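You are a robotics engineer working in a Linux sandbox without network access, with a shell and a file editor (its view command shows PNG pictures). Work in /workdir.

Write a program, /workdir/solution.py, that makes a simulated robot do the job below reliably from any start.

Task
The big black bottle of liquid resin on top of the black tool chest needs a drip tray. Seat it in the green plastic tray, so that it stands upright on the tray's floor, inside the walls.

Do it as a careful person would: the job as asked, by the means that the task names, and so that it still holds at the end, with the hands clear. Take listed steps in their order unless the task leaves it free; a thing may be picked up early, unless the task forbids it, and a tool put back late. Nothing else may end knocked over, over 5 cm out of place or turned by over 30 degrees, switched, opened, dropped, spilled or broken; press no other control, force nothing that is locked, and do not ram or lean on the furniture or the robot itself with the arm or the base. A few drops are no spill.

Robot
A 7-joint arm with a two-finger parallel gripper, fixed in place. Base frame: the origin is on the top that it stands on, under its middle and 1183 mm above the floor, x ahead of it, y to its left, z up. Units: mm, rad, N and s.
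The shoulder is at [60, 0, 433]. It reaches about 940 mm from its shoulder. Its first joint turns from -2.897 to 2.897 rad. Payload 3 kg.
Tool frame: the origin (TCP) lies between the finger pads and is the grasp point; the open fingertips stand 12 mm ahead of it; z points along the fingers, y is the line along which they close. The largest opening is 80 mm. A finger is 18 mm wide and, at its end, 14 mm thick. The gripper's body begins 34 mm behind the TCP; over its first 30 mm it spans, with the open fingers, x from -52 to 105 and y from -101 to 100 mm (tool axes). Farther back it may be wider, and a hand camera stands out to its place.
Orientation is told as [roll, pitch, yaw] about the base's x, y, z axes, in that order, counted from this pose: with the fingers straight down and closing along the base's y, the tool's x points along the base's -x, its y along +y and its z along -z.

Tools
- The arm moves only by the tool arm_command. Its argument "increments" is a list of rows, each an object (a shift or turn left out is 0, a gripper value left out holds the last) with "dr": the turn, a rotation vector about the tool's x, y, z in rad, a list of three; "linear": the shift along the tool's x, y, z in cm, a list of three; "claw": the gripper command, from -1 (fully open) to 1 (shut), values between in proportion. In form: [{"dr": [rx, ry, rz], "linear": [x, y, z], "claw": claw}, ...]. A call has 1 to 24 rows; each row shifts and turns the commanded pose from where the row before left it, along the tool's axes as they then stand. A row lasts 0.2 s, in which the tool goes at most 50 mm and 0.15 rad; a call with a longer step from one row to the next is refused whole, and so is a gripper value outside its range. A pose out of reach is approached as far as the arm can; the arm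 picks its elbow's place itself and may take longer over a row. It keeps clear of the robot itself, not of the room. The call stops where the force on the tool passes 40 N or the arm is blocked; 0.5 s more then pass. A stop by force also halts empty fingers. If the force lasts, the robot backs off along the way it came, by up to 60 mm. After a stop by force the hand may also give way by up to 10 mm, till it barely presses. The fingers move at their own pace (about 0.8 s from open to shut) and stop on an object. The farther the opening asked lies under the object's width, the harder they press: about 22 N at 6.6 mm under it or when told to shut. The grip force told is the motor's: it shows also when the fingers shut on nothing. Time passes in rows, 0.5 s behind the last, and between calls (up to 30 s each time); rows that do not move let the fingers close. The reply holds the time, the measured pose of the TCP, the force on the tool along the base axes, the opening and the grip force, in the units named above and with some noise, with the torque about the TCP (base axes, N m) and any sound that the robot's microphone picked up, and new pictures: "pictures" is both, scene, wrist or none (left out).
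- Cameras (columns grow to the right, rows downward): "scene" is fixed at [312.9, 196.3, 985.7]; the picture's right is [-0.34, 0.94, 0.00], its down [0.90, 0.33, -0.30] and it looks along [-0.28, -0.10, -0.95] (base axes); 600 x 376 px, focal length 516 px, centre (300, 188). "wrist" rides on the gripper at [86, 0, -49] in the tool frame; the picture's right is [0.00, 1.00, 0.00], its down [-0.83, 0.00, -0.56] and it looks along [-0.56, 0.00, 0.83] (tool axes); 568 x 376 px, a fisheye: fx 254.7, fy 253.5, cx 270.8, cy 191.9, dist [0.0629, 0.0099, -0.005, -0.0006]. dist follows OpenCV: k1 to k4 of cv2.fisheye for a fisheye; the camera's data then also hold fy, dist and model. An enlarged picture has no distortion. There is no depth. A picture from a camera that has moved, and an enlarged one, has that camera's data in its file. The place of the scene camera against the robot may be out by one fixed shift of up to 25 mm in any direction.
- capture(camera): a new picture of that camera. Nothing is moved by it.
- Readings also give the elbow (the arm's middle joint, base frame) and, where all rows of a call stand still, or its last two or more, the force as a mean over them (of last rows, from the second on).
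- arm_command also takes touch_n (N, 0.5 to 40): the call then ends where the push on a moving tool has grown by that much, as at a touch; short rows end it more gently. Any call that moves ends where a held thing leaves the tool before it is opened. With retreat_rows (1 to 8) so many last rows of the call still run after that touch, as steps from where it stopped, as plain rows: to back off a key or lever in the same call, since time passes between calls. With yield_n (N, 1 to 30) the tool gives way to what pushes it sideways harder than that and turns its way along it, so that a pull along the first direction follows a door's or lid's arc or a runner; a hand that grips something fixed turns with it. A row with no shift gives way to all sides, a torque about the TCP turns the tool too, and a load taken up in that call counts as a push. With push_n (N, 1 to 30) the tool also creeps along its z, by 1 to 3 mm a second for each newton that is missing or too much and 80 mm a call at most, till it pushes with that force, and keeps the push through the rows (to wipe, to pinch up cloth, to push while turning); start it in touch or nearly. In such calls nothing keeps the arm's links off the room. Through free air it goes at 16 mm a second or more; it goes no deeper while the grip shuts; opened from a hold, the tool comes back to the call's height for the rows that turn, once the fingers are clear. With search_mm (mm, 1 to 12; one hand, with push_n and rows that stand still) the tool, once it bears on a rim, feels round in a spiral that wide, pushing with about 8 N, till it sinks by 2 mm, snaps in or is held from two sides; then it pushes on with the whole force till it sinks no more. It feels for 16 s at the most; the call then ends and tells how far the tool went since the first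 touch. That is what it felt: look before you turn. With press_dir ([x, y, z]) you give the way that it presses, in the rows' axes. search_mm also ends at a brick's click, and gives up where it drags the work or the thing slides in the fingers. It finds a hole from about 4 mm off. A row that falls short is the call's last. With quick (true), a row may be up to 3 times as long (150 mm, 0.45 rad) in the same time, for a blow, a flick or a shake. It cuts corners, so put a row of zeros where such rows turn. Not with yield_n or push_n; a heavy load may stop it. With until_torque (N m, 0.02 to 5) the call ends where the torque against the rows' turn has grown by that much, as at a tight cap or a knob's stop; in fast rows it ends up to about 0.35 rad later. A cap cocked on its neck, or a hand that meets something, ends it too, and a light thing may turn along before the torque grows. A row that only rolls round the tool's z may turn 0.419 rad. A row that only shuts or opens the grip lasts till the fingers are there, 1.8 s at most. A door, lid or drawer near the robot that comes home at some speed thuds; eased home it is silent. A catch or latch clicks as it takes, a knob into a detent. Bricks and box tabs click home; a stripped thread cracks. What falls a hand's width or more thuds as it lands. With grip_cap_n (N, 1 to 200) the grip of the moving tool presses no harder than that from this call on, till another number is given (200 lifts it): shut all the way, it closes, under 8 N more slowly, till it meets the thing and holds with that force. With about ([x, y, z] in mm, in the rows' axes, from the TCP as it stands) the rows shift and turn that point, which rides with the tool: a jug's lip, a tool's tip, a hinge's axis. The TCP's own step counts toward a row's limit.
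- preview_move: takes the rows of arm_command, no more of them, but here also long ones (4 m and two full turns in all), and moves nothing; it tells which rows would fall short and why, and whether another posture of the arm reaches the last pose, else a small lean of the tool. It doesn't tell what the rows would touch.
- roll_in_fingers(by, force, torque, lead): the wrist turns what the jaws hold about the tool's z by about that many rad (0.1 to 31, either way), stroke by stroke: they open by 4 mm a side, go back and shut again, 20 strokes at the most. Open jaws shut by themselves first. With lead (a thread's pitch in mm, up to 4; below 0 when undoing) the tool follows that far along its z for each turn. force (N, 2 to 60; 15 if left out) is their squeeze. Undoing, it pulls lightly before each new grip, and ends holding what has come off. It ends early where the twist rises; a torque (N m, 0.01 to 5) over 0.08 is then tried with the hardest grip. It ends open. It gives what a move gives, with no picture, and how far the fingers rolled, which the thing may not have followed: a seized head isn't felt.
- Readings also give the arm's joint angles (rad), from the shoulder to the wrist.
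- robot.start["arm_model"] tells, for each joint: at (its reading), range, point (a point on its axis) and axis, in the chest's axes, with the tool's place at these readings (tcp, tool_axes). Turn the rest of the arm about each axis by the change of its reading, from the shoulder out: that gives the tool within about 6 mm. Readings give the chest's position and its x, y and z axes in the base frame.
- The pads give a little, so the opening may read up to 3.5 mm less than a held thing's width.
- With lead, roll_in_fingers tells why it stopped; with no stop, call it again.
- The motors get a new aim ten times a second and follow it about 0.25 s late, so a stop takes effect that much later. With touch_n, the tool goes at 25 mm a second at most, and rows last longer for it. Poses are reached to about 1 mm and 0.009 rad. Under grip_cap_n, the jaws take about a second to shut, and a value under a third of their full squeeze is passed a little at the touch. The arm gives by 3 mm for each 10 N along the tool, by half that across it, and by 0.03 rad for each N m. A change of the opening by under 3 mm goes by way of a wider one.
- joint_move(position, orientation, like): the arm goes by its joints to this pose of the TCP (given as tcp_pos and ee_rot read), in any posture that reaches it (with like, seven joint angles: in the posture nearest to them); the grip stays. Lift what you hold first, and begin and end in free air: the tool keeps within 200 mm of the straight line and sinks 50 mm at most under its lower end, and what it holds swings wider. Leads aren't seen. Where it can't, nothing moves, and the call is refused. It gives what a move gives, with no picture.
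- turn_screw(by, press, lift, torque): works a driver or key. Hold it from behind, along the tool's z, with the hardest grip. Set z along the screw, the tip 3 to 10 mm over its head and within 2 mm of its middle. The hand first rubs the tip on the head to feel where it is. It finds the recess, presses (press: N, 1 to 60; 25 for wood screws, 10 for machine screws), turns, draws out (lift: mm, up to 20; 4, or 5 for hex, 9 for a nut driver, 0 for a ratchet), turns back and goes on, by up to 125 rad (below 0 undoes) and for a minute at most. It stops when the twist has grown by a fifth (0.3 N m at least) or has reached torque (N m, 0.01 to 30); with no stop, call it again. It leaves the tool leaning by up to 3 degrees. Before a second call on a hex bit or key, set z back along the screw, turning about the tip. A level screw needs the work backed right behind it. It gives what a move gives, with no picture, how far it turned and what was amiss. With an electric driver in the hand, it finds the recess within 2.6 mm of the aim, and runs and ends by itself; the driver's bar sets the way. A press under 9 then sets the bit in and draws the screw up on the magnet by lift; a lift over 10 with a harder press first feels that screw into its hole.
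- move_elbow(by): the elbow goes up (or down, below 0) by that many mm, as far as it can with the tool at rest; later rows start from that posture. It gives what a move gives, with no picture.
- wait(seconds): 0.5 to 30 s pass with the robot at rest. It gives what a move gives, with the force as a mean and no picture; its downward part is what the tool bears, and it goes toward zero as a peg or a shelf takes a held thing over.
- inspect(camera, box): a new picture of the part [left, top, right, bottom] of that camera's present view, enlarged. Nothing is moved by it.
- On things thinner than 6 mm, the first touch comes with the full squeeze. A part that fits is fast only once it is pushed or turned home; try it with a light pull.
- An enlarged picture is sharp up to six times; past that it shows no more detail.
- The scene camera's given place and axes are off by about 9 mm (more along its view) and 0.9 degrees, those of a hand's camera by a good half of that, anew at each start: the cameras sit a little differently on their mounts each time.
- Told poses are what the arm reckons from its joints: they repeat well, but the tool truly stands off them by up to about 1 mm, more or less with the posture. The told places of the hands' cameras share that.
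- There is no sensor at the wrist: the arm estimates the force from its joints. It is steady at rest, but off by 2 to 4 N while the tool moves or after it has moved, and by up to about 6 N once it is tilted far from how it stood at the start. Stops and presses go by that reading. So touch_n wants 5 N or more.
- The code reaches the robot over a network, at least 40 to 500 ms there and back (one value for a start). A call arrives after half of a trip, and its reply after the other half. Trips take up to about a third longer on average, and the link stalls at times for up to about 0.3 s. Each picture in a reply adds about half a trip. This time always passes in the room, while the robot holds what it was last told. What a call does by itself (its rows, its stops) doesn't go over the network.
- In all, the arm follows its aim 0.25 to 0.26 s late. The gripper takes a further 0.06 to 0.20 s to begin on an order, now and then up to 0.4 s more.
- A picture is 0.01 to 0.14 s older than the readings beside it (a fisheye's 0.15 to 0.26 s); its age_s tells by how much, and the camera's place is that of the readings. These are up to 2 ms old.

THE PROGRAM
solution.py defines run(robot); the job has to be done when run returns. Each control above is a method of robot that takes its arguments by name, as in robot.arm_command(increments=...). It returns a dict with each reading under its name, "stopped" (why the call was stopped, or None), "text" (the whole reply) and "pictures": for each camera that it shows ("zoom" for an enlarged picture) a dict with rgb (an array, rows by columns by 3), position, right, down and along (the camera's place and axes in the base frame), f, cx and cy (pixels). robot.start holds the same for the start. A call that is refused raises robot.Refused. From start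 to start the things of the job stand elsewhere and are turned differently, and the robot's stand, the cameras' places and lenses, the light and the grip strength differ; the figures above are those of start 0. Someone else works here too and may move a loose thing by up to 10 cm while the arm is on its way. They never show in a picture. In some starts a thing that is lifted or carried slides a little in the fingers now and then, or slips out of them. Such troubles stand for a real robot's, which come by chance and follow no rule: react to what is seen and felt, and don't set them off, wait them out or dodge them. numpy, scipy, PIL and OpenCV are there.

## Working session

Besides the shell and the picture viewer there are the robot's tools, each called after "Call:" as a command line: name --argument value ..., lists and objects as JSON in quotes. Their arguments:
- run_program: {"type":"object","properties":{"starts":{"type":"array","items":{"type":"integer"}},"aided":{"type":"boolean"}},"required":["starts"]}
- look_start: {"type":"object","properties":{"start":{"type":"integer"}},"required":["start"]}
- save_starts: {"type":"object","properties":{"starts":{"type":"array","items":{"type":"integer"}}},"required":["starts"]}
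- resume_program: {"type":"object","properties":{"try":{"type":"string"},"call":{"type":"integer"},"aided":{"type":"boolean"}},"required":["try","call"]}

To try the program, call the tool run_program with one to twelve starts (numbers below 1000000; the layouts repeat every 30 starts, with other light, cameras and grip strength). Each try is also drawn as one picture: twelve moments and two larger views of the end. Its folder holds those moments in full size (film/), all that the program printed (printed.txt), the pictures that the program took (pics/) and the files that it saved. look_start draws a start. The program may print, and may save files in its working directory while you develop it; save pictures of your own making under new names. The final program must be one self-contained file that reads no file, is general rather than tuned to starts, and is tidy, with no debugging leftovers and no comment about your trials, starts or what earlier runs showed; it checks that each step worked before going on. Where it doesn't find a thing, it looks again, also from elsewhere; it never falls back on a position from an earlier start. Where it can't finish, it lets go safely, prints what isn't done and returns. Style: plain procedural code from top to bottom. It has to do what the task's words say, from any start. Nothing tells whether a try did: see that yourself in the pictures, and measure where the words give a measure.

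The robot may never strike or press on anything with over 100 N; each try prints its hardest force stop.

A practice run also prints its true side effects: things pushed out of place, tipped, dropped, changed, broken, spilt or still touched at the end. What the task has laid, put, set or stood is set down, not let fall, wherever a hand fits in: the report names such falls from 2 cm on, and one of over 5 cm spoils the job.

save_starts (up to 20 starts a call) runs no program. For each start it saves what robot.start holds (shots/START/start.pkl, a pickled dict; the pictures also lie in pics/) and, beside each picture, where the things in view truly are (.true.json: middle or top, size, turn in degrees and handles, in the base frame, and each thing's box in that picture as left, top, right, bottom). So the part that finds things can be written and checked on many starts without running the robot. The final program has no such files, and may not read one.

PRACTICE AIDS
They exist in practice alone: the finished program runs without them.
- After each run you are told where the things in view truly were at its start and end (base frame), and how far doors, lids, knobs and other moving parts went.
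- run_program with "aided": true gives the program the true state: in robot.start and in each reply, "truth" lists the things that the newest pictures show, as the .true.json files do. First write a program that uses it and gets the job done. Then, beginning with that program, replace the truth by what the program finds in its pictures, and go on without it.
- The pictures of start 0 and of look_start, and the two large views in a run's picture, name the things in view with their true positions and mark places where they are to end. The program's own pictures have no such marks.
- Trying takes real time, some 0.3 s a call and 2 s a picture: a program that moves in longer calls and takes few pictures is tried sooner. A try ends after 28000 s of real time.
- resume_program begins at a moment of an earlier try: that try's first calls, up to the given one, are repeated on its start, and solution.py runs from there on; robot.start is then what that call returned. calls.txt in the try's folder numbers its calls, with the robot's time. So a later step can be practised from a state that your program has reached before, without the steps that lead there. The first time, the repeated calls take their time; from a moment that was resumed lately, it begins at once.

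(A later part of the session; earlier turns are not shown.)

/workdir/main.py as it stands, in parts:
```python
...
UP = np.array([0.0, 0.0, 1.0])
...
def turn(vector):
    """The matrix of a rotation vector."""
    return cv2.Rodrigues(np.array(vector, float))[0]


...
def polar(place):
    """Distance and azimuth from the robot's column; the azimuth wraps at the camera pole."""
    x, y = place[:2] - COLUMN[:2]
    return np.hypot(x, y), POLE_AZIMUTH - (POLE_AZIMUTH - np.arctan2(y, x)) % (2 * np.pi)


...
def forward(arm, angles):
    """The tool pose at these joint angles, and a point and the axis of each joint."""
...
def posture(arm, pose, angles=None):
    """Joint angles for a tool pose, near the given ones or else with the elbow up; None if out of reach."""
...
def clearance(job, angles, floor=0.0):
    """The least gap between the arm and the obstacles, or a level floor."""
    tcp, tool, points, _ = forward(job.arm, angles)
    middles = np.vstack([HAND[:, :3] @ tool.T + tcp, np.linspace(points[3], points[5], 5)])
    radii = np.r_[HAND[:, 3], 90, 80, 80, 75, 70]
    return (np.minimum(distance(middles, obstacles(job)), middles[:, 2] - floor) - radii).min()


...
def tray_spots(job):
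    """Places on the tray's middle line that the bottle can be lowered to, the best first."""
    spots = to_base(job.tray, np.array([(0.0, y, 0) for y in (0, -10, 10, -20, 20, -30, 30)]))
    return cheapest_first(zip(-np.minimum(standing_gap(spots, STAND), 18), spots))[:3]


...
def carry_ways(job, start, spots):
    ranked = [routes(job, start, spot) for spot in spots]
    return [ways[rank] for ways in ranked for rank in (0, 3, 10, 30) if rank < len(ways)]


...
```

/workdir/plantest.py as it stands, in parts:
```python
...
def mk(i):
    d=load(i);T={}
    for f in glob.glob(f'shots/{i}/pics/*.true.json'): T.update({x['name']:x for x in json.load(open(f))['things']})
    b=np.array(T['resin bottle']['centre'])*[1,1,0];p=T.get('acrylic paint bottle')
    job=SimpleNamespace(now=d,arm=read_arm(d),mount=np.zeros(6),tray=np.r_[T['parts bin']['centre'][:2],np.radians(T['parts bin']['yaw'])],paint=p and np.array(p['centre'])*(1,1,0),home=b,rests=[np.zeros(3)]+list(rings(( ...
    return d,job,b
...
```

```bash
cd /workdir && cat harness.py drill.py tr.sh; ls runs | tail -30
```

```text
# ======== development harness
import pickle as _pk, time as _t
np.set_printoptions(precision=2, suppress=True, linewidth=200)
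_LOG = []; _TR = open("trace.txt", "w")
def _s(x):
    if isinstance(x, dict): return "view%s" % x.get("id", "")
    if isinstance(x, SimpleNamespace): return ""
    if isinstance(x, (list, tuple)): return "(" + ",".join(_s(y) for y in x[:4]) + ")"
    if isinstance(x, np.ndarray): return str(x) if x.size < 8 else "z" + str(x[:, 2]) if x.shape == (3, 3) else "arr"
    return "%.2f" % x if isinstance(x, float) else str(x)
def _wrap(name):
    f = globals()[name]
    def g(*a, **k):
        t = _t.process_time(); r = f(*a, **k)
        print(name, " ".join(_s(x) for x in a), "->", _s(r), "[%.1fs]" % (_t.process_time() - t), file=_TR, flush=True)
        if name == "note_paint": print("   paint", a[0].paint, file=_TR)
        return r
    globals()[name] = g
for _n in "fit_tray calibrate note_paint refine_bottle bottle_guesses measure_tray measure_bottle plan_pick plan_righting stand_up plan_shift take_hold shift_into_open pick_up held_bottle carry bring_over_tray set_down travel".split():
    if _n in globals(): _wrap(_n)
_mv = make_view
def make_view(p, m):
    import inspect as _i
    v = _mv(p, m); v["id"] = len(_LOG)
    _LOG.append(dict(pic=p, mount=m.copy(), truth=_R.truth, now=_R.now, stack=[f.function for f in _i.stack()[1:8] if f.function != "g"]))
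    return v
class _R:
    truth = None; now = None
    def __init__(s, r):
        s.r = r; s.start = dict(r.start); s.Refused = r.Refused; _R.truth = r.start.get("truth")
        if len(s.start.get("pictures") or {}) < 2:
            s.start["pictures"] = {c: s.capture(camera=c)["pictures"][c] for c in ("scene", "wrist")}
    def __getattr__(s, n):
        def g(**k):
            try: r = getattr(s.r, n)(**k)
            except s.Refused as e:
                print("  REFUSED", n, e, file=_TR); print("REFUSED", n, str(e)[:150]); raise
            if r.get("pictures"):
                _R.truth = r.get("truth")
                if _R.truth: print("  truth", [(x["name"][:5], x["centre"], x["yaw"], x["tilt"]) for x in _R.truth if "bottle" in x["name"] or "bin" in x["name"]], file=_TR)
            if "tcp_pos" in r:
                _R.now = {a: b for a, b in r.items() if a != "pictures"}
                print("  >", n, len(k.get("increments", [])), *[r.get(a) for a in ("time", "tcp_pos", "force", "gripper_width", "grasp_force", "joint angles")], (r["stopped"] or "")[:90], [l for l in r["text"].split("\n") if "sound" in l or "thud" in l or "short" in l], file=_TR, flush=True)
            return r
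        return g
_run = run
def run(robot):
    try: _run(_R(robot))
    finally: _pk.dump(_LOG, open("log.pkl", "wb")); _TR.close()

# ======== development drill: put the bottle into a fallen state once, to practise the recovery
_bring = bring_over_tray; _done = []
def bring_over_tray(job):
    if _done: return _bring(job)
    _done.append(1)
    rnd = np.random.default_rng(int(abs(job.robot.start["pictures"]["scene"]["position"][0]) * 100) + _SEED)
    place, axes = tool_pose(job.now)
    poses = plan_carry(job, carry_ways(job, place - GRIP_HEIGHT * UP, tray_spots(job)), axes, -GRIP_HEIGHT * UP @ axes, np.array(job.now["joint angles"]), 2)
    low = sum(p[0][2] < 220 for p in poses)
    mode = rnd.choice(_MODES)
    if mode == "rim":
        k = min(low + int(rnd.integers(2, 5)), len(poses) - 2)
        follow(job, poses[:k + 1], 70); set_claw(job, -1)
    elif mode == "tip":
        follow(job, poses[:max(1, int(low * rnd.uniform(.4, 1)))], 70); go_to_height(job, GRIP_HEIGHT, 40)
        place, axes = tool_pose(job.now); d = level(rnd.uniform(0, 6.28))
        if d @ level(polar(place)[1]) < -0.3 and polar(place)[0] < 330: d = -d
        rim = place * (1, 1, 0) + 36 * d
        R = [turn(np.cross(UP, d) * a) for a in (.2, .4, .65)]
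        follow(job, [(rim + r @ (place - rim), r @ axes) for r in R], 60); set_claw(job, -1)
    job.robot.wait(seconds=2)
    return "drill " + mode
grep "arm_command\|REFUSED\|^pick_up\|^measure_\|^plan_\|^held_bottle\|^set_down\|^take_hold\|^shift\|^stand_up\|truth" $1/trace.txt | sed -E 's/\[([-0-9.]+, ){6}[-0-9.]+\]//; s/; the commanded.*\[/ [/; s/, \(.acryl.*//' | awk '/truth/{if($0==last)next;last=$0}{print}' | cut -c1-${2:-175}
007_start22
007_start4
007_start8
008_start12
008_start14
008_start16
008_start17
008_start18
008_start2
008_start21
008_start23
008_start3
008_start5
008_start6
008_start9
009_start8
010_start8
011_start3
012_start10
012_start11
012_start13
012_start19
012_start20
012_start24
012_start25
012_start26
012_start27
012_start28
012_start29
012_start7
```

```bash
cd /workdir && for s in 25 28 29; do echo == $s; cat runs/012_start$s/printed.txt | tail -15; sh tr.sh runs/012_start$s 200 | tail -70; done
```

```text
== 25
Not done, the bottle is not seated in the tray: the green tray wasn't found again.
  truth [('resin', [56.0, -226.0, 88.0], 110.0, 0), ('parts', [436.0, -170.0, 38.0], 150.0, 0)
measure_tray  [ 446.34 -179.58   35.  ] None -> True [1.1s]
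  truth [('resin', [56.0, -226.0, 88.0], 110.0, 0), ('parts', [436.0, -170.0, 38.0], 150.0, 0)]
  truth [('resin', [56.0, -226.0, 88.0], 110.0, 0), ('parts', [436.0, -170.0, 38.0], 150.0, 0)
measure_bottle  [  56.27 -225.84    0.  ] -> ([  54.87 -225.27    0.  ],[0. 0. 1.]) [0.8s]
plan_pick  [  54.87 -225.27    0.  ] -> ([-1.59 -0.21 -0.    2.93 -0.    0.93 -0.  ],(([  54.87 -225.27  158.  ],z[ 0.01  0.48 -0.88]))) [0.2s]
  > arm_command 13 26.2 [54.3, -225.3, 157.8] [0.1, -0.2, 1.4] 79.9 0.1   []
  > arm_command 3 27.9 [54.8, -225.4, 157.8] [1.3, -1.1, -0.1] 39.4 35.4   []
take_hold  ([  54.87 -225.27    0.  ],[0. 0. 1.]) [-1.59 -0.21 -0.    2.93 -0.    0.93 -0.  ] (([  54.98 -224.83  158.  ],z[ 0.01  0.48 -0.88])) 19.80 -> None [0.1s]
  > arm_command 4 29.3 [54.7, -224.7, 203.1] [0.1, -0.2, -5.8] 39.4 35.3   []
pick_up  ([  54.87 -225.27    0.  ],[0. 0. 1.]) -> None [0.3s]
  > arm_command 24 34.8 [288.3, -205.8, 215.5] [0.9, -0.5, -5.6] 39.4 35.1   []
  > arm_command 11 37.5 [374.5, -193.0, 256.3] [0.8, -0.9, -4.3] 39.4 35.2   []
  > arm_command 3 39.1 [374.0, -192.9, 256.7] [0.9, 0.2, -0.4] 79.4 0.0   []
  truth [('resin', [372.0, -189.0, 162.0], 170.0, 0), ('parts', [437.0, -170.0, 38.0], 150.0, 0)
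measure_bottle  [ 374.  -192.9  256.7] -> None [12.5s]
  truth [('resin', [372.0, -189.0, 162.0], 170.0, 0), ('parts', [437.0, -170.0, 38.0], 150.0, 0)]
  truth [('resin', [372.0, -189.0, 162.0], 170.0, 0), ('parts', [437.0, -170.0, 38.0], 150.0, 0)
measure_bottle  [  54.87 -225.27    0.  ] -> None [11.0s]
measure_bottle  [ 385.55 -199.83  123.88] -> None [13.0s]
measure_bottle  [ 387.64 -201.97   98.75] -> None [11.9s]
measure_bottle  [  84.76 -349.12   50.  ] -> None [11.2s]
  truth [('resin', [372.0, -189.0, 162.0], 170.0, 0), ('parts', [437.0, -170.0, 38.0], 150.0, 0)]
measure_bottle  [-173.2 -261.    50. ] -> None [7.6s]
  truth [('resin', [372.0, -189.0, 162.0], 170.0, 0), ('parts', [437.0, -170.0, 38.0], 150.0, 0)
measure_bottle  [ 327.69 -225.48   50.  ] -> None [9.5s]
measure_bottle  [ 494.17 -146.22  -20.33] -> ([ 412.97 -231.04   -2.23],[0.48 0.86 0.18]) [6.4s]
measure_tray  [ 434.96 -169.9     2.61] ([ 412.97 -231.04   -2.23],[0.48 0.86 0.18]) -> False [1.1s]
measure_tray  [ 327.69 -225.48   50.  ] ([ 412.97 -231.04   -2.23],[0.48 0.86 0.18]) -> False [1.1s]
measure_tray  [ 470.96 -125.76   35.  ] ([ 412.97 -231.04   -2.23],[0.48 0.86 0.18]) -> False [1.0s]
  truth [('resin', [372.0, -189.0, 162.0], 170.0, 0), ('parts', [437.0, -170.0, 38.0], 150.0, 0)]
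  truth [('resin', [372.0, -189.0, 162.0], 170.0, 0), ('parts', [437.0, -170.0, 38.0], 150.0, 0)
measure_tray  [408.25  34.94  50.  ] ([ 412.97 -231.04   -2.23],[0.48 0.86 0.18]) -> False [0.9s]
measure_tray  [  84.76 -349.12   50.  ] ([ 412.97 -231.04   -2.23],[0.48 0.86 0.18]) -> False [1.0s]
measure_tray  [ 463.03 -167.79   35.  ] ([ 412.97 -231.04   -2.23],[0.48 0.86 0.18]) -> False [0.9s]
  truth [('resin', [372.0, -189.0, 162.0], 170.0, 0), ('parts', [437.0, -170.0, 38.0], 150.0, 0)]
measure_tray  [277.56 274.16  50.  ] ([ 412.97 -231.04   -2.23],[0.48 0.86 0.18]) -> False [0.1s]
  truth [('resin', [372.0, -189.0, 162.0], 170.0, 0), ('parts', [437.0, -170.0, 38.0], 150.0, 0)
measure_tray  [ 462.58 -168.31   35.  ] ([ 412.97 -231.04   -2.23],[0.48 0.86 0.18]) -> False [0.9s]
  truth [('resin', [372.0, -189.0, 162.0], 170.0, 0), ('parts', [437.0, -170.0, 38.0], 150.0, 0)]
measure_tray  [-173.2 -261.    50. ] ([ 412.97 -231.04   -2.23],[0.48 0.86 0.18]) -> False [0.1s]
  truth [('resin', [372.0, -189.0, 162.0], 170.0, 0), ('parts', [437.0, -170.0, 38.0], 150.0, 0)
measure_tray  [ 462.69 -167.78   35.  ] ([ 412.97 -231.04   -2.23],[0.48 0.86 0.18]) -> False [0.9s]
  truth [('resin', [372.0, -189.0, 162.0], 170.0, 0), ('parts', [437.0, -170.0, 38.0], 150.0, 0)]
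measure_tray  [ 14.9  347.08  50.  ] ([ 412.97 -231.04   -2.23],[0.48 0.86 0.18]) -> False [0.1s]
measure_tray  [ 462.66 -167.93   35.  ] ([ 412.97 -231.04   -2.23],[0.48 0.86 0.18]) -> False [0.1s]
measure_tray  [-289.7   -14.55   50.  ] ([ 412.97 -231.04   -2.23],[0.48 0.86 0.18]) -> False [0.1s]
== 28
Setback: drill tip
Not done, the bottle is not seated in the tray: the green tray wasn't found again.
  truth [('resin', [33.0, -182.0, 88.0], -81.0, 0), ('parts', [54.0, -479.0, 38.0], -55.0, 0)
measure_tray  [  38.19 -461.58   35.  ] None -> True [0.9s]
  truth [('resin', [33.0, -182.0, 88.0], -81.0, 0), ('parts', [54.0, -479.0, 38.0], -55.0, 0)]
measure_bottle  [  17.3  -159.96    0.  ] -> ([  32.72 -181.14    0.  ],[0. 0. 1.]) [0.6s]
plan_pick  [  32.72 -181.14    0.  ] -> ([-1.72 -0.22  0.    2.96  0.    1.05  0.  ],(([  32.72 -181.14  158.  ],z[ 0.09  0.6  -0.8 ]))) [0.2s]
  truth [('resin', [33.0, -182.0, 88.0], -81.0, 0), ('parts', [54.0, -479.0, 38.0], -55.0, 0)
  > arm_command 13 26.6 [31.4, -180.5, 157.8] [-1.2, 0.6, 3.4] 80.1 0.0   []
  > arm_command 3 28.8 [31.8, -180.8, 157.9] [-0.1, 0.4, 3.6] 39.8 21.6   []
take_hold  ([  32.72 -181.14    0.  ],[0. 0. 1.]) [-1.72 -0.22  0.    2.96  0.    1.05  0.  ] (([  31.23 -181.92  158.  ],z[ 0.09  0.6  -0.8 ])) 19.80 -> None [0.1s]
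  > arm_command 4 30.2 [31.7, -180.2, 202.4] [0.5, 0.8, -3.4] 39.8 20.8   []
pick_up  ([  32.72 -181.14    0.  ],[0. 0. 1.]) -> None [0.3s]
  > arm_command 10 33.0 [23.5, -288.9, 203.3] [-0.1, 1.7, -1.9] 39.8 20.3   []
  > arm_command 6 34.8 [24.1, -289.7, 157.7] [0.1, 1.0, -0.6] 39.8 21.4   []
  > arm_command 10 37.5 [-79.3, -288.3, 146.8] [-0.2, 0.8, 0.1] 39.6 20.7   []
  > arm_command 3 39.1 [-79.3, -288.2, 146.7] [-3.0, 0.6, 4.5] 79.9 0.1   []
  > arm_command 6 43.7 [-80.1, -287.8, 220.6] [-2.3, 0.7, 4.6] 79.6 0.1   []
  truth [('resin', [-98.0, -288.0, 36.0], -91.0, 90), ('parts', [54.0, -479.0, 38.0], -55.0, 0)
measure_bottle  [ -80.1 -287.8  220.6] -> ([  -9.95 -287.95   38.86],[-1.    0.01 -0.01]) [11.0s]
measure_tray  [  53.64 -478.07    5.33] ([  -9.95 -287.95   38.86],[-1.    0.01 -0.01]) -> True [1.3s]
plan_righting  ([  -9.95 -287.95   38.86],[-1.    0.01 -0.01]) -> ([-2.5   0.23  0.03  2.41  0.5   1.21  0.34],(([-167.94 -286.46   37.95],z[ 0.72 -0.01 -0.7 ]),([-167.94 -286.46   37.95],z[ 0.72 -0.0
  > arm_command 24 85.9 [-168.1, -286.7, 102.9] [-1.4, -0.1, 1.8] 79.6 0.0   []
  > arm_command 13 89.2 [-167.7, -286.9, 39.4] [-0.4, 0.0, 2.8] 79.6 0.1   []
  > arm_command 3 90.8 [-167.7, -286.4, 39.4] [-0.6, -1.4, 2.4] 39.2 21.1   []
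take_hold  ([  -9.95 -287.95   38.86],[-1.    0.01 -0.01]) [-2.5   0.23  0.03  2.41  0.5   1.21  0.34] (([-168.77 -286.17   37.95],z[ 0.72 -0.01 -0.7 ]),([-168.77 -286.17   37.95],z[ 0.72 -0.01 -0.7 ]
  > arm_command 24 96.2 [-31.5, -287.9, 161.6] [2.2, 1.9, -0.7] 38.9 10.0   []
  > arm_command 6 98.1 [24.5, -287.5, 158.0] [1.0, 1.3, -1.1] 38.9 10.0   []
  > arm_command 3 100.1 [24.6, -287.8, 157.9] [3.4, 2.3, -0.9] 79.6 0.1   []
stand_up  ([  -9.95 -287.95   38.86],[-1.    0.01 -0.01]) -> None [0.5s]
  > arm_command 5 101.7 [25.3, -288.1, 219.2] [3.4, 3.1, -1.3] 79.6 0.0   []
measure_bottle  [  25.3 -288.1  219.2] -> None [0.1s]
measure_bottle  [  -9.95 -287.95   38.86] -> None [0.1s]
  truth [('resin', [17.0, -287.0, 88.0], -77.0, 0), ('parts', [54.0, -479.0, 38.0], -55.0, 0)
measure_bottle  [166.67 -79.62 102.34] -> None [0.1s]
measure_bottle  [159.27 -60.77  17.26] -> None [0.1s]
measure_bottle  [  84.76 -349.12   50.  ] -> None [0.1s]
measure_bottle  [-173.2 -261.    50. ] -> None [0.1s]
measure_bottle  [ 327.69 -225.48   50.  ] -> None [0.1s]
measure_bottle  [165.67 -87.16 128.29] -> None [0.1s]
measure_bottle  [163.52 -56.67  12.57] -> None [0.1s]
measure_bottle  [-289.7   -14.55   50.  ] -> None [0.1s]
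measure_bottle  [408.25  34.94  50.  ] -> None [0.1s]
measure_bottle  [277.56 274.16  50.  ] -> None [0.1s]
measure_bottle  [170.57 -58.13  33.61] -> None [0.1s]
measure_bottle  [160.47 -62.29  28.  ] -> None [0.1s]
measure_bottle  [ 14.9  347.08  50.  ] -> None [0.2s]
measure_tray  [  54.04 -478.3    -0.95] None -> False [0.1s]
measure_tray  [  38.05 -462.38   35.  ] None -> False [0.1s]
measure_tray  [  84.76 -349.12   50.  ] None -> False [0.1s]
measure_tray  [  38.05 -462.45   35.  ] None -> False [0.0s]
measure_tray  [-173.2 -261.    50. ] None -> False [0.0s]
measure_tray  [  38.07 -462.43   35.  ] None -> False [0.1s]
measure_tray  [ 327.69 -225.48   50.  ] None -> False [0.1s]
measure_tray  [  38.08 -462.35   35.  ] None -> False [0.1s]
measure_tray  [-289.7   -14.55   50.  ] None -> False [0.1s]
measure_tray  [  38.07 -462.37   35.  ] None -> False [0.1s]
measure_tray  [408.25  34.94  50.  ] None -> False [0.1s]
measure_tray  [  38.04 -462.39   35.  ] None -> False [0.0s]
measure_tray  [277.56 274.16  50.  ] None -> False [0.0s]
measure_tray  [  38.06 -462.34   35.  ] None -> False [0.1s]
measure_tray  [ 14.9  347.08  50.  ] None -> False [0.1s]
== 29
  File "<frozen runpy>", line 88, in _run_code
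  File "solution.py", line 1033, in run
    try: _run(_R(robot))
         ~~~~^^^^^^^^^^^
  File "solution.py", line 979, in run
    trouble = seat_bottle(job)
  File "solution.py", line 961, in seat_bottle
    trouble = pick_up(job, bottle) or bring_over_tray(job) or set_down(job)
                                      ~~~~~~~~~~~~~~~^^^^^
  File "solution.py", line 1045, in bring_over_tray
    low = sum(p[0][2] < 220 for p in poses)
                                     ^^^^^
TypeError: 'NoneType' object is not iterable
  truth [('resin', [289.0, 88.0, 88.0], 67.0, 0), ('parts', [201.0, 284.0, 38.0], -70.0, 0)
measure_tray  [208.67 290.77  35.  ] None -> True [0.9s]
measure_bottle  [290.22  86.29   0.  ] -> ([287.93  88.16   0.  ],[0. 0. 1.]) [0.7s]
plan_pick  [287.93  88.16   0.  ] -> ([ 0.37 -0.26  0.    2.97  0.    0.78  0.  ],(([287.93  88.16 158.  ],z[-0.32 -0.12 -0.94]))) [0.2s]
  > arm_command 13 28.4 [288.7, 88.1, 157.4] [1.0, 2.2, 0.2] 80.0 0.1   []
  > arm_command 3 30.2 [289.0, 87.9, 157.3] [0.6, 0.5, -0.7] 39.4 44.8   []
take_hold  ([287.93  88.16   0.  ],[0. 0. 1.]) [ 0.37 -0.26  0.    2.97  0.    0.78  0.  ] (([288.51  88.25 158.  ],z[-0.32 -0.12 -0.94])) 19.80 -> None [0.2s]
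  > arm_command 4 31.8 [288.1, 88.6, 202.4] [0.6, 2.0, -4.9] 39.4 44.5   []
pick_up  ([287.93  88.16   0.  ],[0. 0. 1.]) -> None [0.4s]
```

```bash
cd /workdir && cat runs/012_start29/trace.txt | grep -v "^refine\|^note_paint" | cut -c1-260 | tail -30; cat plantest.py; grep -n "travel\|joint_move\|arm_command" runs/012_start28/trace.txt | sed -n '/101.7/,+6p' | cut -c1-260; grep "paint" runs/012_start28/trace.txt | tail -1
```

```text
  truth [('resin', [289.0, 88.0, 88.0], 67.0, 0), ('parts', [201.0, 284.0, 38.0], -70.0, 0), ('acryl', [314.0, 198.0, 75.0], 64.0, 0)]
   paint [308.78 200.73   0.  ]
  > joint_move 0 13.7 [302.8, 236.7, 276.0] [-0.6, 3.3, 0.4] 80.0 0.1 [0.805, -0.344, -0.038, 2.902, -0.014, 0.585, -1.923]  []
travel  [ 0.77 -0.34  0.    2.9   0.    0.58 -1.93] -> True [0.0s]
  truth [('resin', [289.0, 88.0, 88.0], 67.0, 0), ('parts', [201.0, 284.0, 38.0], -70.0, 0), ('acryl', [314.0, 198.0, 75.0], 64.0, 0)]
   paint [312.98 198.17   0.  ]
fit_tray (view2,view3,view4) [203.36 283.46  35.  ] None -> ([198.57 284.76   5.04],0.90) [0.4s]
calibrate (view2,view3,view4) [198.57 284.76   5.04] -> ([200.58 284.11   5.06],[-0.95  1.72  6.59 -0.    0.    0.  ]) [0.1s]
measure_tray  [208.67 290.77  35.  ] None -> True [0.9s]
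bottle_guesses (view0) [60.  0.  0.] 750.00 False -> ((([290.22  86.29   0.  ],[0. 0. 1.]),0.76),(([-340.78  153.51    0.  ],[0. 0. 1.]),0.29),(([-220.93  180.1     0.  ],[0. 0. 1.]),0.28)) [0.9s]
  > joint_move 0 17.8 [341.3, 3.2, 300.3] [1.5, 2.4, -0.6] 80.0 0.1 [0.063, -0.522, -0.024, 2.923, -0.089, 0.932, -1.555]  []
travel  [ 0.05 -0.52 -0.    2.92 -0.08  0.93 -1.56] -> True [0.0s]
  truth [('resin', [289.0, 88.0, 88.0], 67.0, 0), ('parts', [201.0, 284.0, 38.0], -70.0, 0), ('acryl', [314.0, 198.0, 75.0], 64.0, 0)]
   paint [313.06 198.32   0.  ]
  > joint_move 0 21.5 [332.5, 101.8, 316.6] [1.1, -0.1, -0.7] 80.0 0.0 [0.335, -0.218, 0.023, 2.604, 0.003, 1.358, -0.007]  []
travel  [ 0.36 -0.22  0.    2.61  0.    1.36 -0.  ] -> True [0.0s]
  truth [('resin', [289.0, 88.0, 88.0], 67.0, 0), ('parts', [201.0, 284.0, 38.0], -70.0, 0), ('acryl', [314.0, 198.0, 75.0], 64.0, 0)]
   paint [310.74 197.54   0.  ]
bottle_guesses (view5,view6) [290.22  86.29   0.  ] 220 False -> ((([287.91  88.16   0.  ],[0. 0. 1.]),0.71),(([231.09  42.05   0.  ],[0. 0. 1.]),0.14),(([302.64 240.53   0.  ],[0. 0. 1.]),0.11)) [0.2s]
measure_bottle  [290.22  86.29   0.  ] -> ([287.93  88.16   0.  ],[0. 0. 1.]) [0.7s]
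plan_pick  [287.93  88.16   0.  ] -> ([ 0.37 -0.26  0.    2.97  0.    0.78  0.  ],(([287.93  88.16 158.  ],z[-0.32 -0.12 -0.94]))) [0.2s]
  > joint_move 0 24.5 [287.9, 88.1, 219.8] [-0.1, 0.6, 0.0] 80.0 0.1 [0.339, -0.262, 0.033, 2.976, 0.014, 0.775, -0.01]  []
travel  [ 0.37 -0.26  0.    2.97  0.    0.78  0.  ] -> True [0.0s]
  truth [('resin', [289.0, 88.0, 88.0], 67.0, 0), ('parts', [201.0, 284.0, 38.0], -70.0, 0), ('acryl', [314.0, 198.0, 75.0], 64.0, 0)]
   paint [312.01 196.85   0.  ]
  > arm_command 13 28.4 [288.7, 88.1, 157.4] [1.0, 2.2, 0.2] 80.0 0.1 [0.332, 0.019, 0.035, 2.957, 0.0, 0.513, 0.0]  []
  > arm_command 3 30.2 [289.0, 87.9, 157.3] [0.6, 0.5, -0.7] 39.4 44.8 [0.33, 0.023, 0.035, 2.951, -0.002, 0.522, -0.009]  []
take_hold  ([287.93  88.16   0.  ],[0. 0. 1.]) [ 0.37 -0.26  0.    2.97  0.    0.78  0.  ] (([288.51  88.25 158.  ],z[-0.32 -0.12 -0.94])) 19.80 -> None [0.2s]
  > arm_command 4 31.8 [288.1, 88.6, 202.4] [0.6, 2.0, -4.9] 39.4 44.5 [0.335, -0.182, 0.04, 2.969, 0.012, 0.709, -0.014]  []
pick_up  ([287.93  88.16   0.  ],[0. 0. 1.]) -> None [0.4s]
from main import *;import pickle,json,time,glob
from geo import load,ortho
np.set_printoptions(precision=2,suppress=True,linewidth=170)
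def mk(i):
    d=load(i);T={}
    for f in glob.glob(f'shots/{i}/pics/*.true.json'): T.update({x['name']:x for x in json.load(open(f))['things']})
    b=np.array(T['resin bottle']['centre'])*[1,1,0];p=T.get('acrylic paint bottle')
    job=SimpleNamespace(now=d,arm=read_arm(d),mount=np.zeros(6),tray=np.r_[T['parts bin']['centre'][:2],np.radians(T['parts bin']['yaw'])],paint=p and np.array(p['centre'])*(1,1,0),home=b,rests=[np.zeros(3)]+list(rings((b,UP),PROFILE[:1])))
    return d,job,b
px=lambda P:np.int32(np.c_[P[:,0]+800,800-P[:,1]]/5)
if __name__=='__main__':
  L=[]
  for i in range(30):
    d,job,b=mk(i);t=time.time()
    p=plan_pick(job,(b,UP));t=time.time()-t
    w=carry_ways(job,b+45*UP,tray_spots(job));axes=p[1][0][1]
    poses=plan_carry(job,w,axes,-158*UP@axes,p[0],15) or plan_carry(job,w,axes,-158*UP@axes,p[0],2)
    F=np.array([q[0] for q in poses])-158*UP
    j2=SimpleNamespace(paint=None);note_paint(j2,make_view(d['pictures']['scene'],np.zeros(6)))
    print(i,'paint',job.paint,j2.paint,round(np.arccos(-axes[2,2]),2),F[:,2].round().astype(int),'%.1fs'%t)
    im=ortho(d['pictures']['scene'],0,800,5)
    for a,c in zip(F,F[1:]): cv2.polylines(im,[px(np.array([a,c]))],False,(0,255,255) if c[2]<50 else (255,0,255),2)
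    cv2.putText(im,str(i),(5,25),0,.8,(0,0,255),2);L.append(im)
  cv2.imwrite('/tmp/o.png',np.vstack([np.hstack(L[j:j+6]) for j in range(0,30,6)]))
123:  > arm_command 5 101.7 [25.3, -288.1, 219.2] [3.4, 3.1, -1.3] 79.6 0.0 [0.55, 0.972, -1.354, 2.953, 0.569, 0.611, 1.602]  []
124:travel  [-1.96 -0.37 -0.01  2.8  -0.07  0.91 -1.53] -> False [0.0s]
125:travel  [-1.92 -0.1  -0.    2.53 -0.1   1.1  -1.46] -> False [0.0s]
126:travel  [-1.88  0.17  0.    2.26 -0.11  1.31 -1.43] -> False [0.0s]
127:travel  [-2.16 -0.77  0.    2.97  0.    0.94 -1.77] -> False [0.0s]
128:travel  [-2.04 -0.44 -0.01  2.71 -0.08  1.06 -1.61] -> False [0.0s]
129:travel  [-1.98 -0.13  0.    2.43 -0.12  1.24 -1.53] -> False [0.0s]
   paint [ -94.61 -570.71    0.  ]
```

```bash
cd /workdir && sed -i 's/plan_pick(job,(b,UP))/plan_pick(job,b)/' plantest.py && cat > t.py <<'E'
from plantest import *
d,job,b=mk(29)
job.tray=np.array([200.58,284.11,5.06]);job.paint=np.array([312.01,196.85,0])
q=np.array([0.335, -0.182, 0.04, 2.969, 0.012, 0.709, -0.014])
print(job.arm.low,job.arm.high)
place,axes=forward(job.arm,q)[:2];print(place)
place=np.array([288.1,88.6,202.4])
W=carry_ways(job,place-158*UP,tray_spots(job));print(len(W),tray_spots(job))
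hang=-158*UP@axes
for feet in W:
  for twist in (0,.9,-.9):
    yaws = np.array([polar(foot)[1] for foot in feet]) + np.linspace(0, twist, len(feet))
    turned = [turn(UP * (yaw - yaws[0])) @ axes for yaw in yaws]
    poses = [(foot - tool @ hang, tool) for foot, tool in zip(feet, turned)]
    poses += [(poses[-1][0] - share * feet[-1][2] * UP, turned[-1]) for share in (0.5, 1)]
    a=q;o=[]
    for p in poses:
        a=posture(job.arm,p,a)
        if a is None: o.append(None);break
        o.append(int(clearance(job,a)))
    print(twist,o,[int(polar(f)[0]) for f in feet],feet[:,2].astype(int))
E
python3 t.py
```

```text
[-2.82 -1.69 -2.82  0.14 -2.82 -0.54 -3.61] [2.82 1.69 2.82 3.   2.82 3.08 2.04]
[288.83  88.65 202.64]
12 [array([200.58, 284.11,   0.  ]), array([191.18, 280.7 ,   0.  ]), array([209.98, 287.52,   0.  ])]
0 [34, None] [244, 234, 225, 219, 216, 218, 224, 236, 236, 251, 271, 293, 316] [ 45  45  45  45  45  45  45  45 100 100 100 100 100]
0.9 [34, None] [244, 234, 225, 219, 216, 218, 224, 236, 236, 251, 271, 293, 316] [ 45  45  45  45  45  45  45  45 100 100 100 100 100]
-0.9 [34, None] [244, 234, 225, 219, 216, 218, 224, 236, 236, 251, 271, 293, 316] [ 45  45  45  45  45  45  45  45 100 100 100 100 100]
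0 [34, None] [244, 190, 190, 190, 199, 213, 229, 229, 246, 263, 281, 299, 316] [ 45  45  45  45  45  45  45 100 100 100 100 100 100]
0.9 [34, None] [244, 190, 190, 190, 199, 213, 229, 229, 246, 263, 281, 299, 316] [ 45  45  45  45  45  45  45 100 100 100 100 100 100]
-0.9 [34, None] [244, 190, 190, 190, 199, 213, 229, 229, 246, 263, 281, 299, 316] [ 45  45  45  45  45  45  45 100 100 100 100 100 100]
0 [42, 32, 25, None] [244, 234, 225, 219, 216, 218, 224, 236, 251, 271, 293, 316] [125 125 125 125 125 125 125 125 125 125 125 125]
0.9 [42, 32, 24, None] [244, 234, 225, 219, 216, 218, 224, 236, 251, 271, 293, 316] [125 125 125 125 125 125 125 125 125 125 125 125]
-0.9 [42, 32, 24, None] [244, 234, 225, 219, 216, 218, 224, 236, 251, 271, 293, 316] [125 125 125 125 125 125 125 125 125 125 125 125]
0 [42, None] [244, 190, 190, 190, 199, 213, 229, 246, 263, 281, 299, 316] [125 125 125 125 125 125 125 125 125 125 125 125]
0.9 [42, None] [244, 190, 190, 190, 199, 213, 229, 246, 263, 281, 299, 316] [125 125 125 125 125 125 125 125 125 125 125 125]
-0.9 [42, None] [244, 190, 190, 190, 199, 213, 229, 246, 263, 281, 299, 316] [125 125 125 125 125 125 125 125 125 125 125 125]
0 [34, 31, None] [244, 237, 232, 228, 227, 229, 235, 235, 245, 258, 273, 291, 309] [ 45  45  45  45  45  45  45 100 100 100 100 100 100]
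0.9 [34, 31, None] [244, 237, 232, 228, 227, 229, 235, 235, 245, 258, 273, 291, 309] [ 45  45  45  45  45  45  45 100 100 100 100 100 100]
-0.9 [34, 31, None] [244, 237, 232, 228, 227, 229, 235, 235, 245, 258, 273, 291, 309] [ 45  45  45  45  45  45  45 100 100 100 100 100 100]
0 [34, None] [244, 190, 190, 190, 190, 197, 214, 214, 232, 251, 271, 290, 309] [ 45  45  45  45  45  45  45 100 100 100 100 100 100]
0.9 [34, None] [244, 190, 190, 190, 190, 197, 214, 214, 232, 251, 271, 290, 309] [ 45  45  45  45  45  45  45 100 100 100 100 100 100]
-0.9 [34, None] [244, 190, 190, 190, 190, 197, 214, 214, 232, 251, 271, 290, 309] [ 45  45  45  45  45  45  45 100 100 100 100 100 100]
0 [38, 28, None] [244, 233, 224, 217, 213, 214, 220, 231, 246, 246, 265, 287, 309] [100 100 100 100 100 100 100 100 100 125 125 125 125]
0.9 [38, 28, None] [244, 233, 224, 217, 213, 214, 220, 231, 246, 246, 265, 287, 309] [100 100 100 100 100 100 100 100 100 125 125 125 125]
-0.9 [38, 28, None] [244, 233, 224, 217, 213, 214, 220, 231, 246, 246, 265, 287, 309] [100 100 100 100 100 100 100 100 100 125 125 125 125]
0 [38, None] [244, 190, 190, 190, 190, 190, 190, 192, 214, 238, 262, 286, 309] [100 100 100 100 100 125 125 125 125 125 125 125 125]
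0.9 [38, None] [244, 190, 190, 190, 190, 190, 190, 192, 214, 238, 262, 286, 309] [100 100 100 100 100 125 125 125 125 125 125 125 125]
-0.9 [38, None] [244, 190, 190, 190, 190, 190, 190, 192, 214, 238, 262, 286, 309] [100 100 100 100 100 125 125 125 125 125 125 125 125]
0 [34, None] [244, 234, 225, 220, 219, 224, 235, 235, 251, 273, 297, 324] [ 45  45  45  45  45  45  45 100 100 100 100 100]
0.9 [34, None] [244, 234, 225, 220, 219, 224, 235, 235, 251, 273, 297, 324] [ 45  45  45  45  45  45  45 100 100 100 100 100]
-0.9 [34, None] [244, 234, 225, 220, 219, 224, 235, 235, 251, 273, 297, 324] [ 45  45  45  45  45  45  45 100 100 100 100 100]
0 [38, 28, None] [244, 234, 225, 220, 219, 224, 235, 251, 273, 297, 324] [100 100 100 100 100 100 100 100 100 100 100]
0.9 [38, 28, None] [244, 234, 225, 220, 219, 224, 235, 251, 273, 297, 324] [100 100 100 100 100 100 100 100 100 100 100]
-0.9 [38, 28, None] [244, 234, 225, 220, 219, 224, 235, 251, 273, 297, 324] [100 100 100 100 100 100 100 100 100 100 100]
0 [34, None] [244, 190, 190, 190, 190, 190, 189, 204, 234, 264, 294, 324] [ 45  45  45  45  45 125 125 125 125 125 125 125]
0.9 [34, None] [244, 190, 190, 190, 190, 190, 189, 204, 234, 264, 294, 324] [ 45  45  45  45  45 125 125 125 125 125 125 125]
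-0.9 [34, None] [244, 190, 190, 190, 190, 190, 189, 204, 234, 264, 294, 324] [ 45  45  45  45  45 125 125 125 125 125 125 125]
0 [42, None] [244, 210, 190, 190, 190, 189, 190, 191, 229, 274, 324] [125 125 125 125 125 125 125 125 125 125 125]
0.9 [42, None] [244, 210, 190, 190, 190, 189, 190, 191, 229, 274, 324] [125 125 125 125 125 125 125 125 125 125 125]
-0.9 [42, None] [244, 210, 190, 190, 190, 189, 190, 191, 229, 274, 324] [125 125 125 125 125 125 125 125 125 125 125]
```

```bash
cd /workdir && ls runs/012_start29 runs/012_start29/film runs/012_start28/film; python3 plantest.py
```

```text
runs/012_start28/film:
00_0s.png
01_8s.png
02_27s.png
03_39s.png
04_63s.png
05_78s.png
06_102s.png
07_123s.png
08_164s.png
09_164s.png
10_165s.png
11_166s.png

runs/012_start29:
calls.txt
film
film.png
log.pkl
pics
printed.txt
solution.py
trace.txt

runs/012_start29/film:
00_0s.png
01_0s.png
02_0s.png
03_7s.png
04_7s.png
05_14s.png
06_14s.png
07_22s.png
08_22s.png
09_28s.png
10_28s.png
11_32s.png
0 paint [455. 269.   0.] None 0.35 [ 45  45  45  45  45  45  45  45  45  45 100 100 100 100 100 100 100 100] 0.2s
1 paint None None 0.5 [ 45  45  45  45  45  45 100 100 100 100 100 100 100] 0.1s
2 paint None [ 125.38 -316.5     0.  ] 0.5 [ 45  45  45  45  45  45 100 100 100 100 100 100 100] 0.1s
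3 paint [ 498. -232.    0.] None 0.35 [ 45  45  45  45  45  45  45  45  45  45  45  45  45  45  45  45  45  45 100 100 100 100 100 100 100] 0.2s
4 paint None None 0.65 [ 45  45 100 100 100 100 100 100 100] 0.1s
5 paint [409.  81.   0.] [425.38  90.3    0.  ] 0.5 [ 45  45  45  45  45  45  45  45  45  45  45  45  45  45  45  45  45  45  45  45  45  45  45  45  45  45  45  45 100 100 100 100 100 100] 0.2s
6 paint [ 514. -232.    0.] [ 508.29 -216.38    0.  ] 0.2 [ 45  45  45  45  45 100 100 100 100 100 100 100 100] 0.1s
7 paint None [469.73 -75.34   0.  ] 0.65 [ 45  45  45  45  45  45  45 100 100 100 100 100 100 100 100 100] 0.1s
8 paint [465. 137.   0.] [461.83 139.68   0.  ] 0.8 [ 45  45  45  45  45  45  45  45  45  45  45  45  45  45  45 100 100 100 100 100] 0.2s
9 paint [ 473. -180.    0.] [ 455.66 -160.99    0.  ] 0.65 [ 45  45  45  45  45  45  45  45  45  45  45  45  45  45  45  45  45 100 100 100 100 100] 0.2s
10 paint [-132. -496.    0.] [-124.72 -487.04    0.  ] 0.35 [ 45  45  45  45  45  45  45  45  45  45 100 100 100 100 100 100 100] 0.2s
11 paint None [554.09 213.95   0.  ] 0.65 [ 45  45  45  45  45  45  45  45  45  45  45  45  45 100 100 100 100 100 100] 0.2s
12 paint [ 215. -543.    0.] [ 188.19 -557.24    0.  ] 0.0 [ 45  45  45  45  45  45 100 100 100 100 100 100 100 100] 0.1s
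13 paint [-182. -404.    0.] [-170.37 -407.94    0.  ] 0.65 [ 45  45  45  45  45  45  45  45  45 100 100 100 100 100 100 100] 0.2s
14 paint None [347.74 238.13   0.  ] 0.5 [ 45  45  45  45  45  45  45  45  45 100 100 100 100 100 100 100 100] 0.1s
15 paint None [229.18 -81.03   0.  ] 0.35 [100 100 125 125 125 125 125 125 125 125 125 125 125 125 125 125 125 125 125 125 125 125 125 125 125 125 125 125 125 125 125 125 125 125 125 125 125 125 125 125 125 125
 125 125 125 125 125 125 125 125 125 125 125 125 125 125 125 125 125 125 125 125 125] 1.1s
16 paint [ 213. -541.    0.] [ 207.16 -545.04    0.  ] 0.35 [ 45  45  45  45  45  45 100 100 100 100 100 100] 0.1s
17 paint [475. 358.   0.] None 0.2 [ 45  45  45  45  45  45 100 100 100 100 100 100 100] 0.1s
18 paint None [ 209.68 -589.22    0.  ] 0.2 [ 45  45  45  45  45  45  45  45  45  45 100 100 100 100 100] 0.1s
19 paint None [531.32 337.72   0.  ] 0.35 [ 45  45  45  45  45  45  45  45  45 100 100 100 100 100 100 100] 0.1s
20 paint None [585.68 273.34   0.  ] 0.35 [ 45  45  45  45  45  45  45 100 100 100 100 100 100 100 100 100] 0.2s
21 paint None [448.1  284.67   0.  ] 0.0 [ 45  45  45 100 100 100 100 100 100 100 100] 0.1s
22 paint None [-131.89 -369.29    0.  ] 0.5 [ 45  45  45  45  45  45  45 100 100 100 100 100 100 100 100 100] 1.6s
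23 paint None [423.81 306.3    0.  ] 0.5 [ 45  45  45  45  45  45  45  45  45 100 100 100 100 100 100] 0.1s
24 paint [ 121. -449.    0.] [ 107.67 -436.15    0.  ] 0.35 [ 45  45  45  45  45  45  45  45  45  45  45 100 100 100 100 100 100 100] 0.2s
25 paint [ 323. -416.    0.] [ 323.48 -412.95    0.  ] 0.5 [ 45  45  45  45  45  45  45  45  45  45  45  45  45  45  45 100 100 100 100 100 100] 0.2s
26 paint None [493.11 295.75   0.  ] 0.35 [ 45  45  45  45  45  45  45  45 100 100 100 100 100 100 100] 0.1s
27 paint [378. 191.   0.] [391.55 191.53   0.  ] 0.5 [ 45  45  45  45  45  45  45 100 100 100 100 100 100] 0.1s
28 paint [ -96. -573.    0.] [-105.98 -541.94    0.  ] 0.65 [ 45  45  45  45  45  45  45  45  45 100 100 100 100 100 100 100] 0.2s
29 paint [314. 198.   0.] [315.37 197.26   0.  ] 0.5 [ 45  45  45  45  45  45  45  45 100 100 100 100 100] 0.8s
```

```bash
cd /workdir && sed -n 112,124p runs/012_start28/trace.txt | cut -c1-220; cat > t.py <<'E'
from plantest import *
d,job,b=mk(28)
q=np.array([0.55, 0.972, -1.354, 2.953, 0.569, 0.611, 1.602])
print(forward(job.arm,q)); print(clearance(job,q,195),clearance(job,q))
g=np.array([-1.96,-0.37,-0.01,2.8,-0.07,0.91,-1.53])
for a in np.linspace(q,g,12): print(forward(job.arm,a)[0],clearance(job,a,185),clearance(job,a))
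E
python3 t.py; python3 -c "
import cv2,numpy as np
a=[cv2.imread('runs/012_start28/film/'+n) for n in ('05_78s.png','06_102s.png')]
cv2.imwrite('/tmp/o.png',np.hstack(a));print(a[0].shape)"
```

```text
note_paint  view13 -> None [0.1s]
   paint [ -94.61 -570.71    0.  ]
refine_bottle (view13) ([  -9.95 -287.95   38.86],[-1.    0.01 -0.01]) 4 0 -> (([ -10.78 -287.66   38.86],[-1.    0.01 -0.01]),0.71) [0.0s]
  > arm_command 24 85.9 [-168.1, -286.7, 102.9] [-1.4, -0.1, 1.8] 79.6 0.0 [-2.424, 0.553, -0.014, 2.327, 0.595, 1.014, 0.194]  []
  > arm_command 13 89.2 [-167.7, -286.9, 39.4] [-0.4, 0.0, 2.8] 79.6 0.1 [-2.44, 0.738, 0.012, 2.239, 0.627, 0.925, 0.141]  []
  > arm_command 3 90.8 [-167.7, -286.4, 39.4] [-0.6, -1.4, 2.4] 39.2 21.1 [-2.44, 0.738, 0.01, 2.241, 0.628, 0.925, 0.14]  []
take_hold  ([  -9.95 -287.95   38.86],[-1.    0.01 -0.01]) [-2.5   0.23  0.03  2.41  0.5   1.21  0.34] (([-168.77 -286.17   37.95],z[ 0.72 -0.01 -0.7 ]),([-168.77 -286.17   37.95],z[ 0.72 -0.01 -0.7 ]),([-168.77 -286.17 
  > arm_command 24 96.2 [-31.5, -287.9, 161.6] [2.2, 1.9, -0.7] 38.9 10.0 [-0.208, 0.524, -1.077, 2.986, 0.642, 0.054, 1.248]  []
  > arm_command 6 98.1 [24.5, -287.5, 158.0] [1.0, 1.3, -1.1] 38.9 10.0 [0.297, 0.958, -1.051, 2.89, 0.654, 0.438, 1.662]  []
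  > arm_command 3 100.1 [24.6, -287.8, 157.9] [3.4, 2.3, -0.9] 79.6 0.1 [0.295, 0.958, -1.051, 2.89, 0.654, 0.436, 1.66]  []
stand_up  ([  -9.95 -287.95   38.86],[-1.    0.01 -0.01]) -> None [0.5s]
  > arm_command 5 101.7 [25.3, -288.1, 219.2] [3.4, 3.1, -1.3] 79.6 0.0 [0.55, 0.972, -1.354, 2.953, 0.569, 0.611, 1.602]  []
travel  [-1.96 -0.37 -0.01  2.8  -0.07  0.91 -1.53] -> False [0.0s]
(array([  25.47, -287.62,  218.47]), array([[ 0.7 , -0.  , -0.72],
       [ 0.  , -1.  ,  0.01],
       [-0.72, -0.01, -0.7 ]]), array([[  59.9 ,   -0.01,  432.8 ],
       [  59.9 ,   -0.01,  432.8 ],
       [ 282.47,  136.39,  610.89],
       [ 333.14,   72.94,  596.26],
       [ 172.27, -200.88,  365.16],
       [ 172.27, -200.88,  365.16],
       [  97.18, -288.18,  288.16]]), array([[ 0.  ,  0.  ,  1.  ],
       [-0.52,  0.85,  0.  ],
       [ 0.7 ,  0.43,  0.56],
       [ 0.36,  0.47, -0.81],
       [-0.58, -0.57, -0.59],
       [ 0.7 ,  0.03, -0.72],
       [-0.72,  0.01, -0.7 ]]))
-22.577296163904805 61.04455192335766
[  25.47 -287.62  218.47] -12.577296163904805 61.04455192335766
[   3.44 -248.    178.5 ] -41.638167210405015 63.352560201543525
[   0.33 -210.74  148.62] -78.22245707516734 59.68956457919704
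[  11.92 -183.41  129.48] -100.60690580154544 37.48628300356775
[  31.49 -170.8   121.2 ] -107.81906980218034 25.960170130392278
[  51.28 -174.21  123.43] -91.54105606820863 37.09089051035332
[  64.09 -191.59  135.43] -64.59094646873518 56.76217260188314
[  64.51 -218.23  156.15] -50.63715317735853 60.422365341517974
[  49.8  -247.82  184.36] -29.326075544537588 59.540725808666906
[  20.07 -273.78  218.71] 3.778717048694915 59.110090302254804
[ -21.95 -290.36  257.82] 45.995033380347024 61.84797839351438
[ -71.59 -293.57  300.29] 67.90179359912852 67.90179359912852
(400, 640, 3)
```

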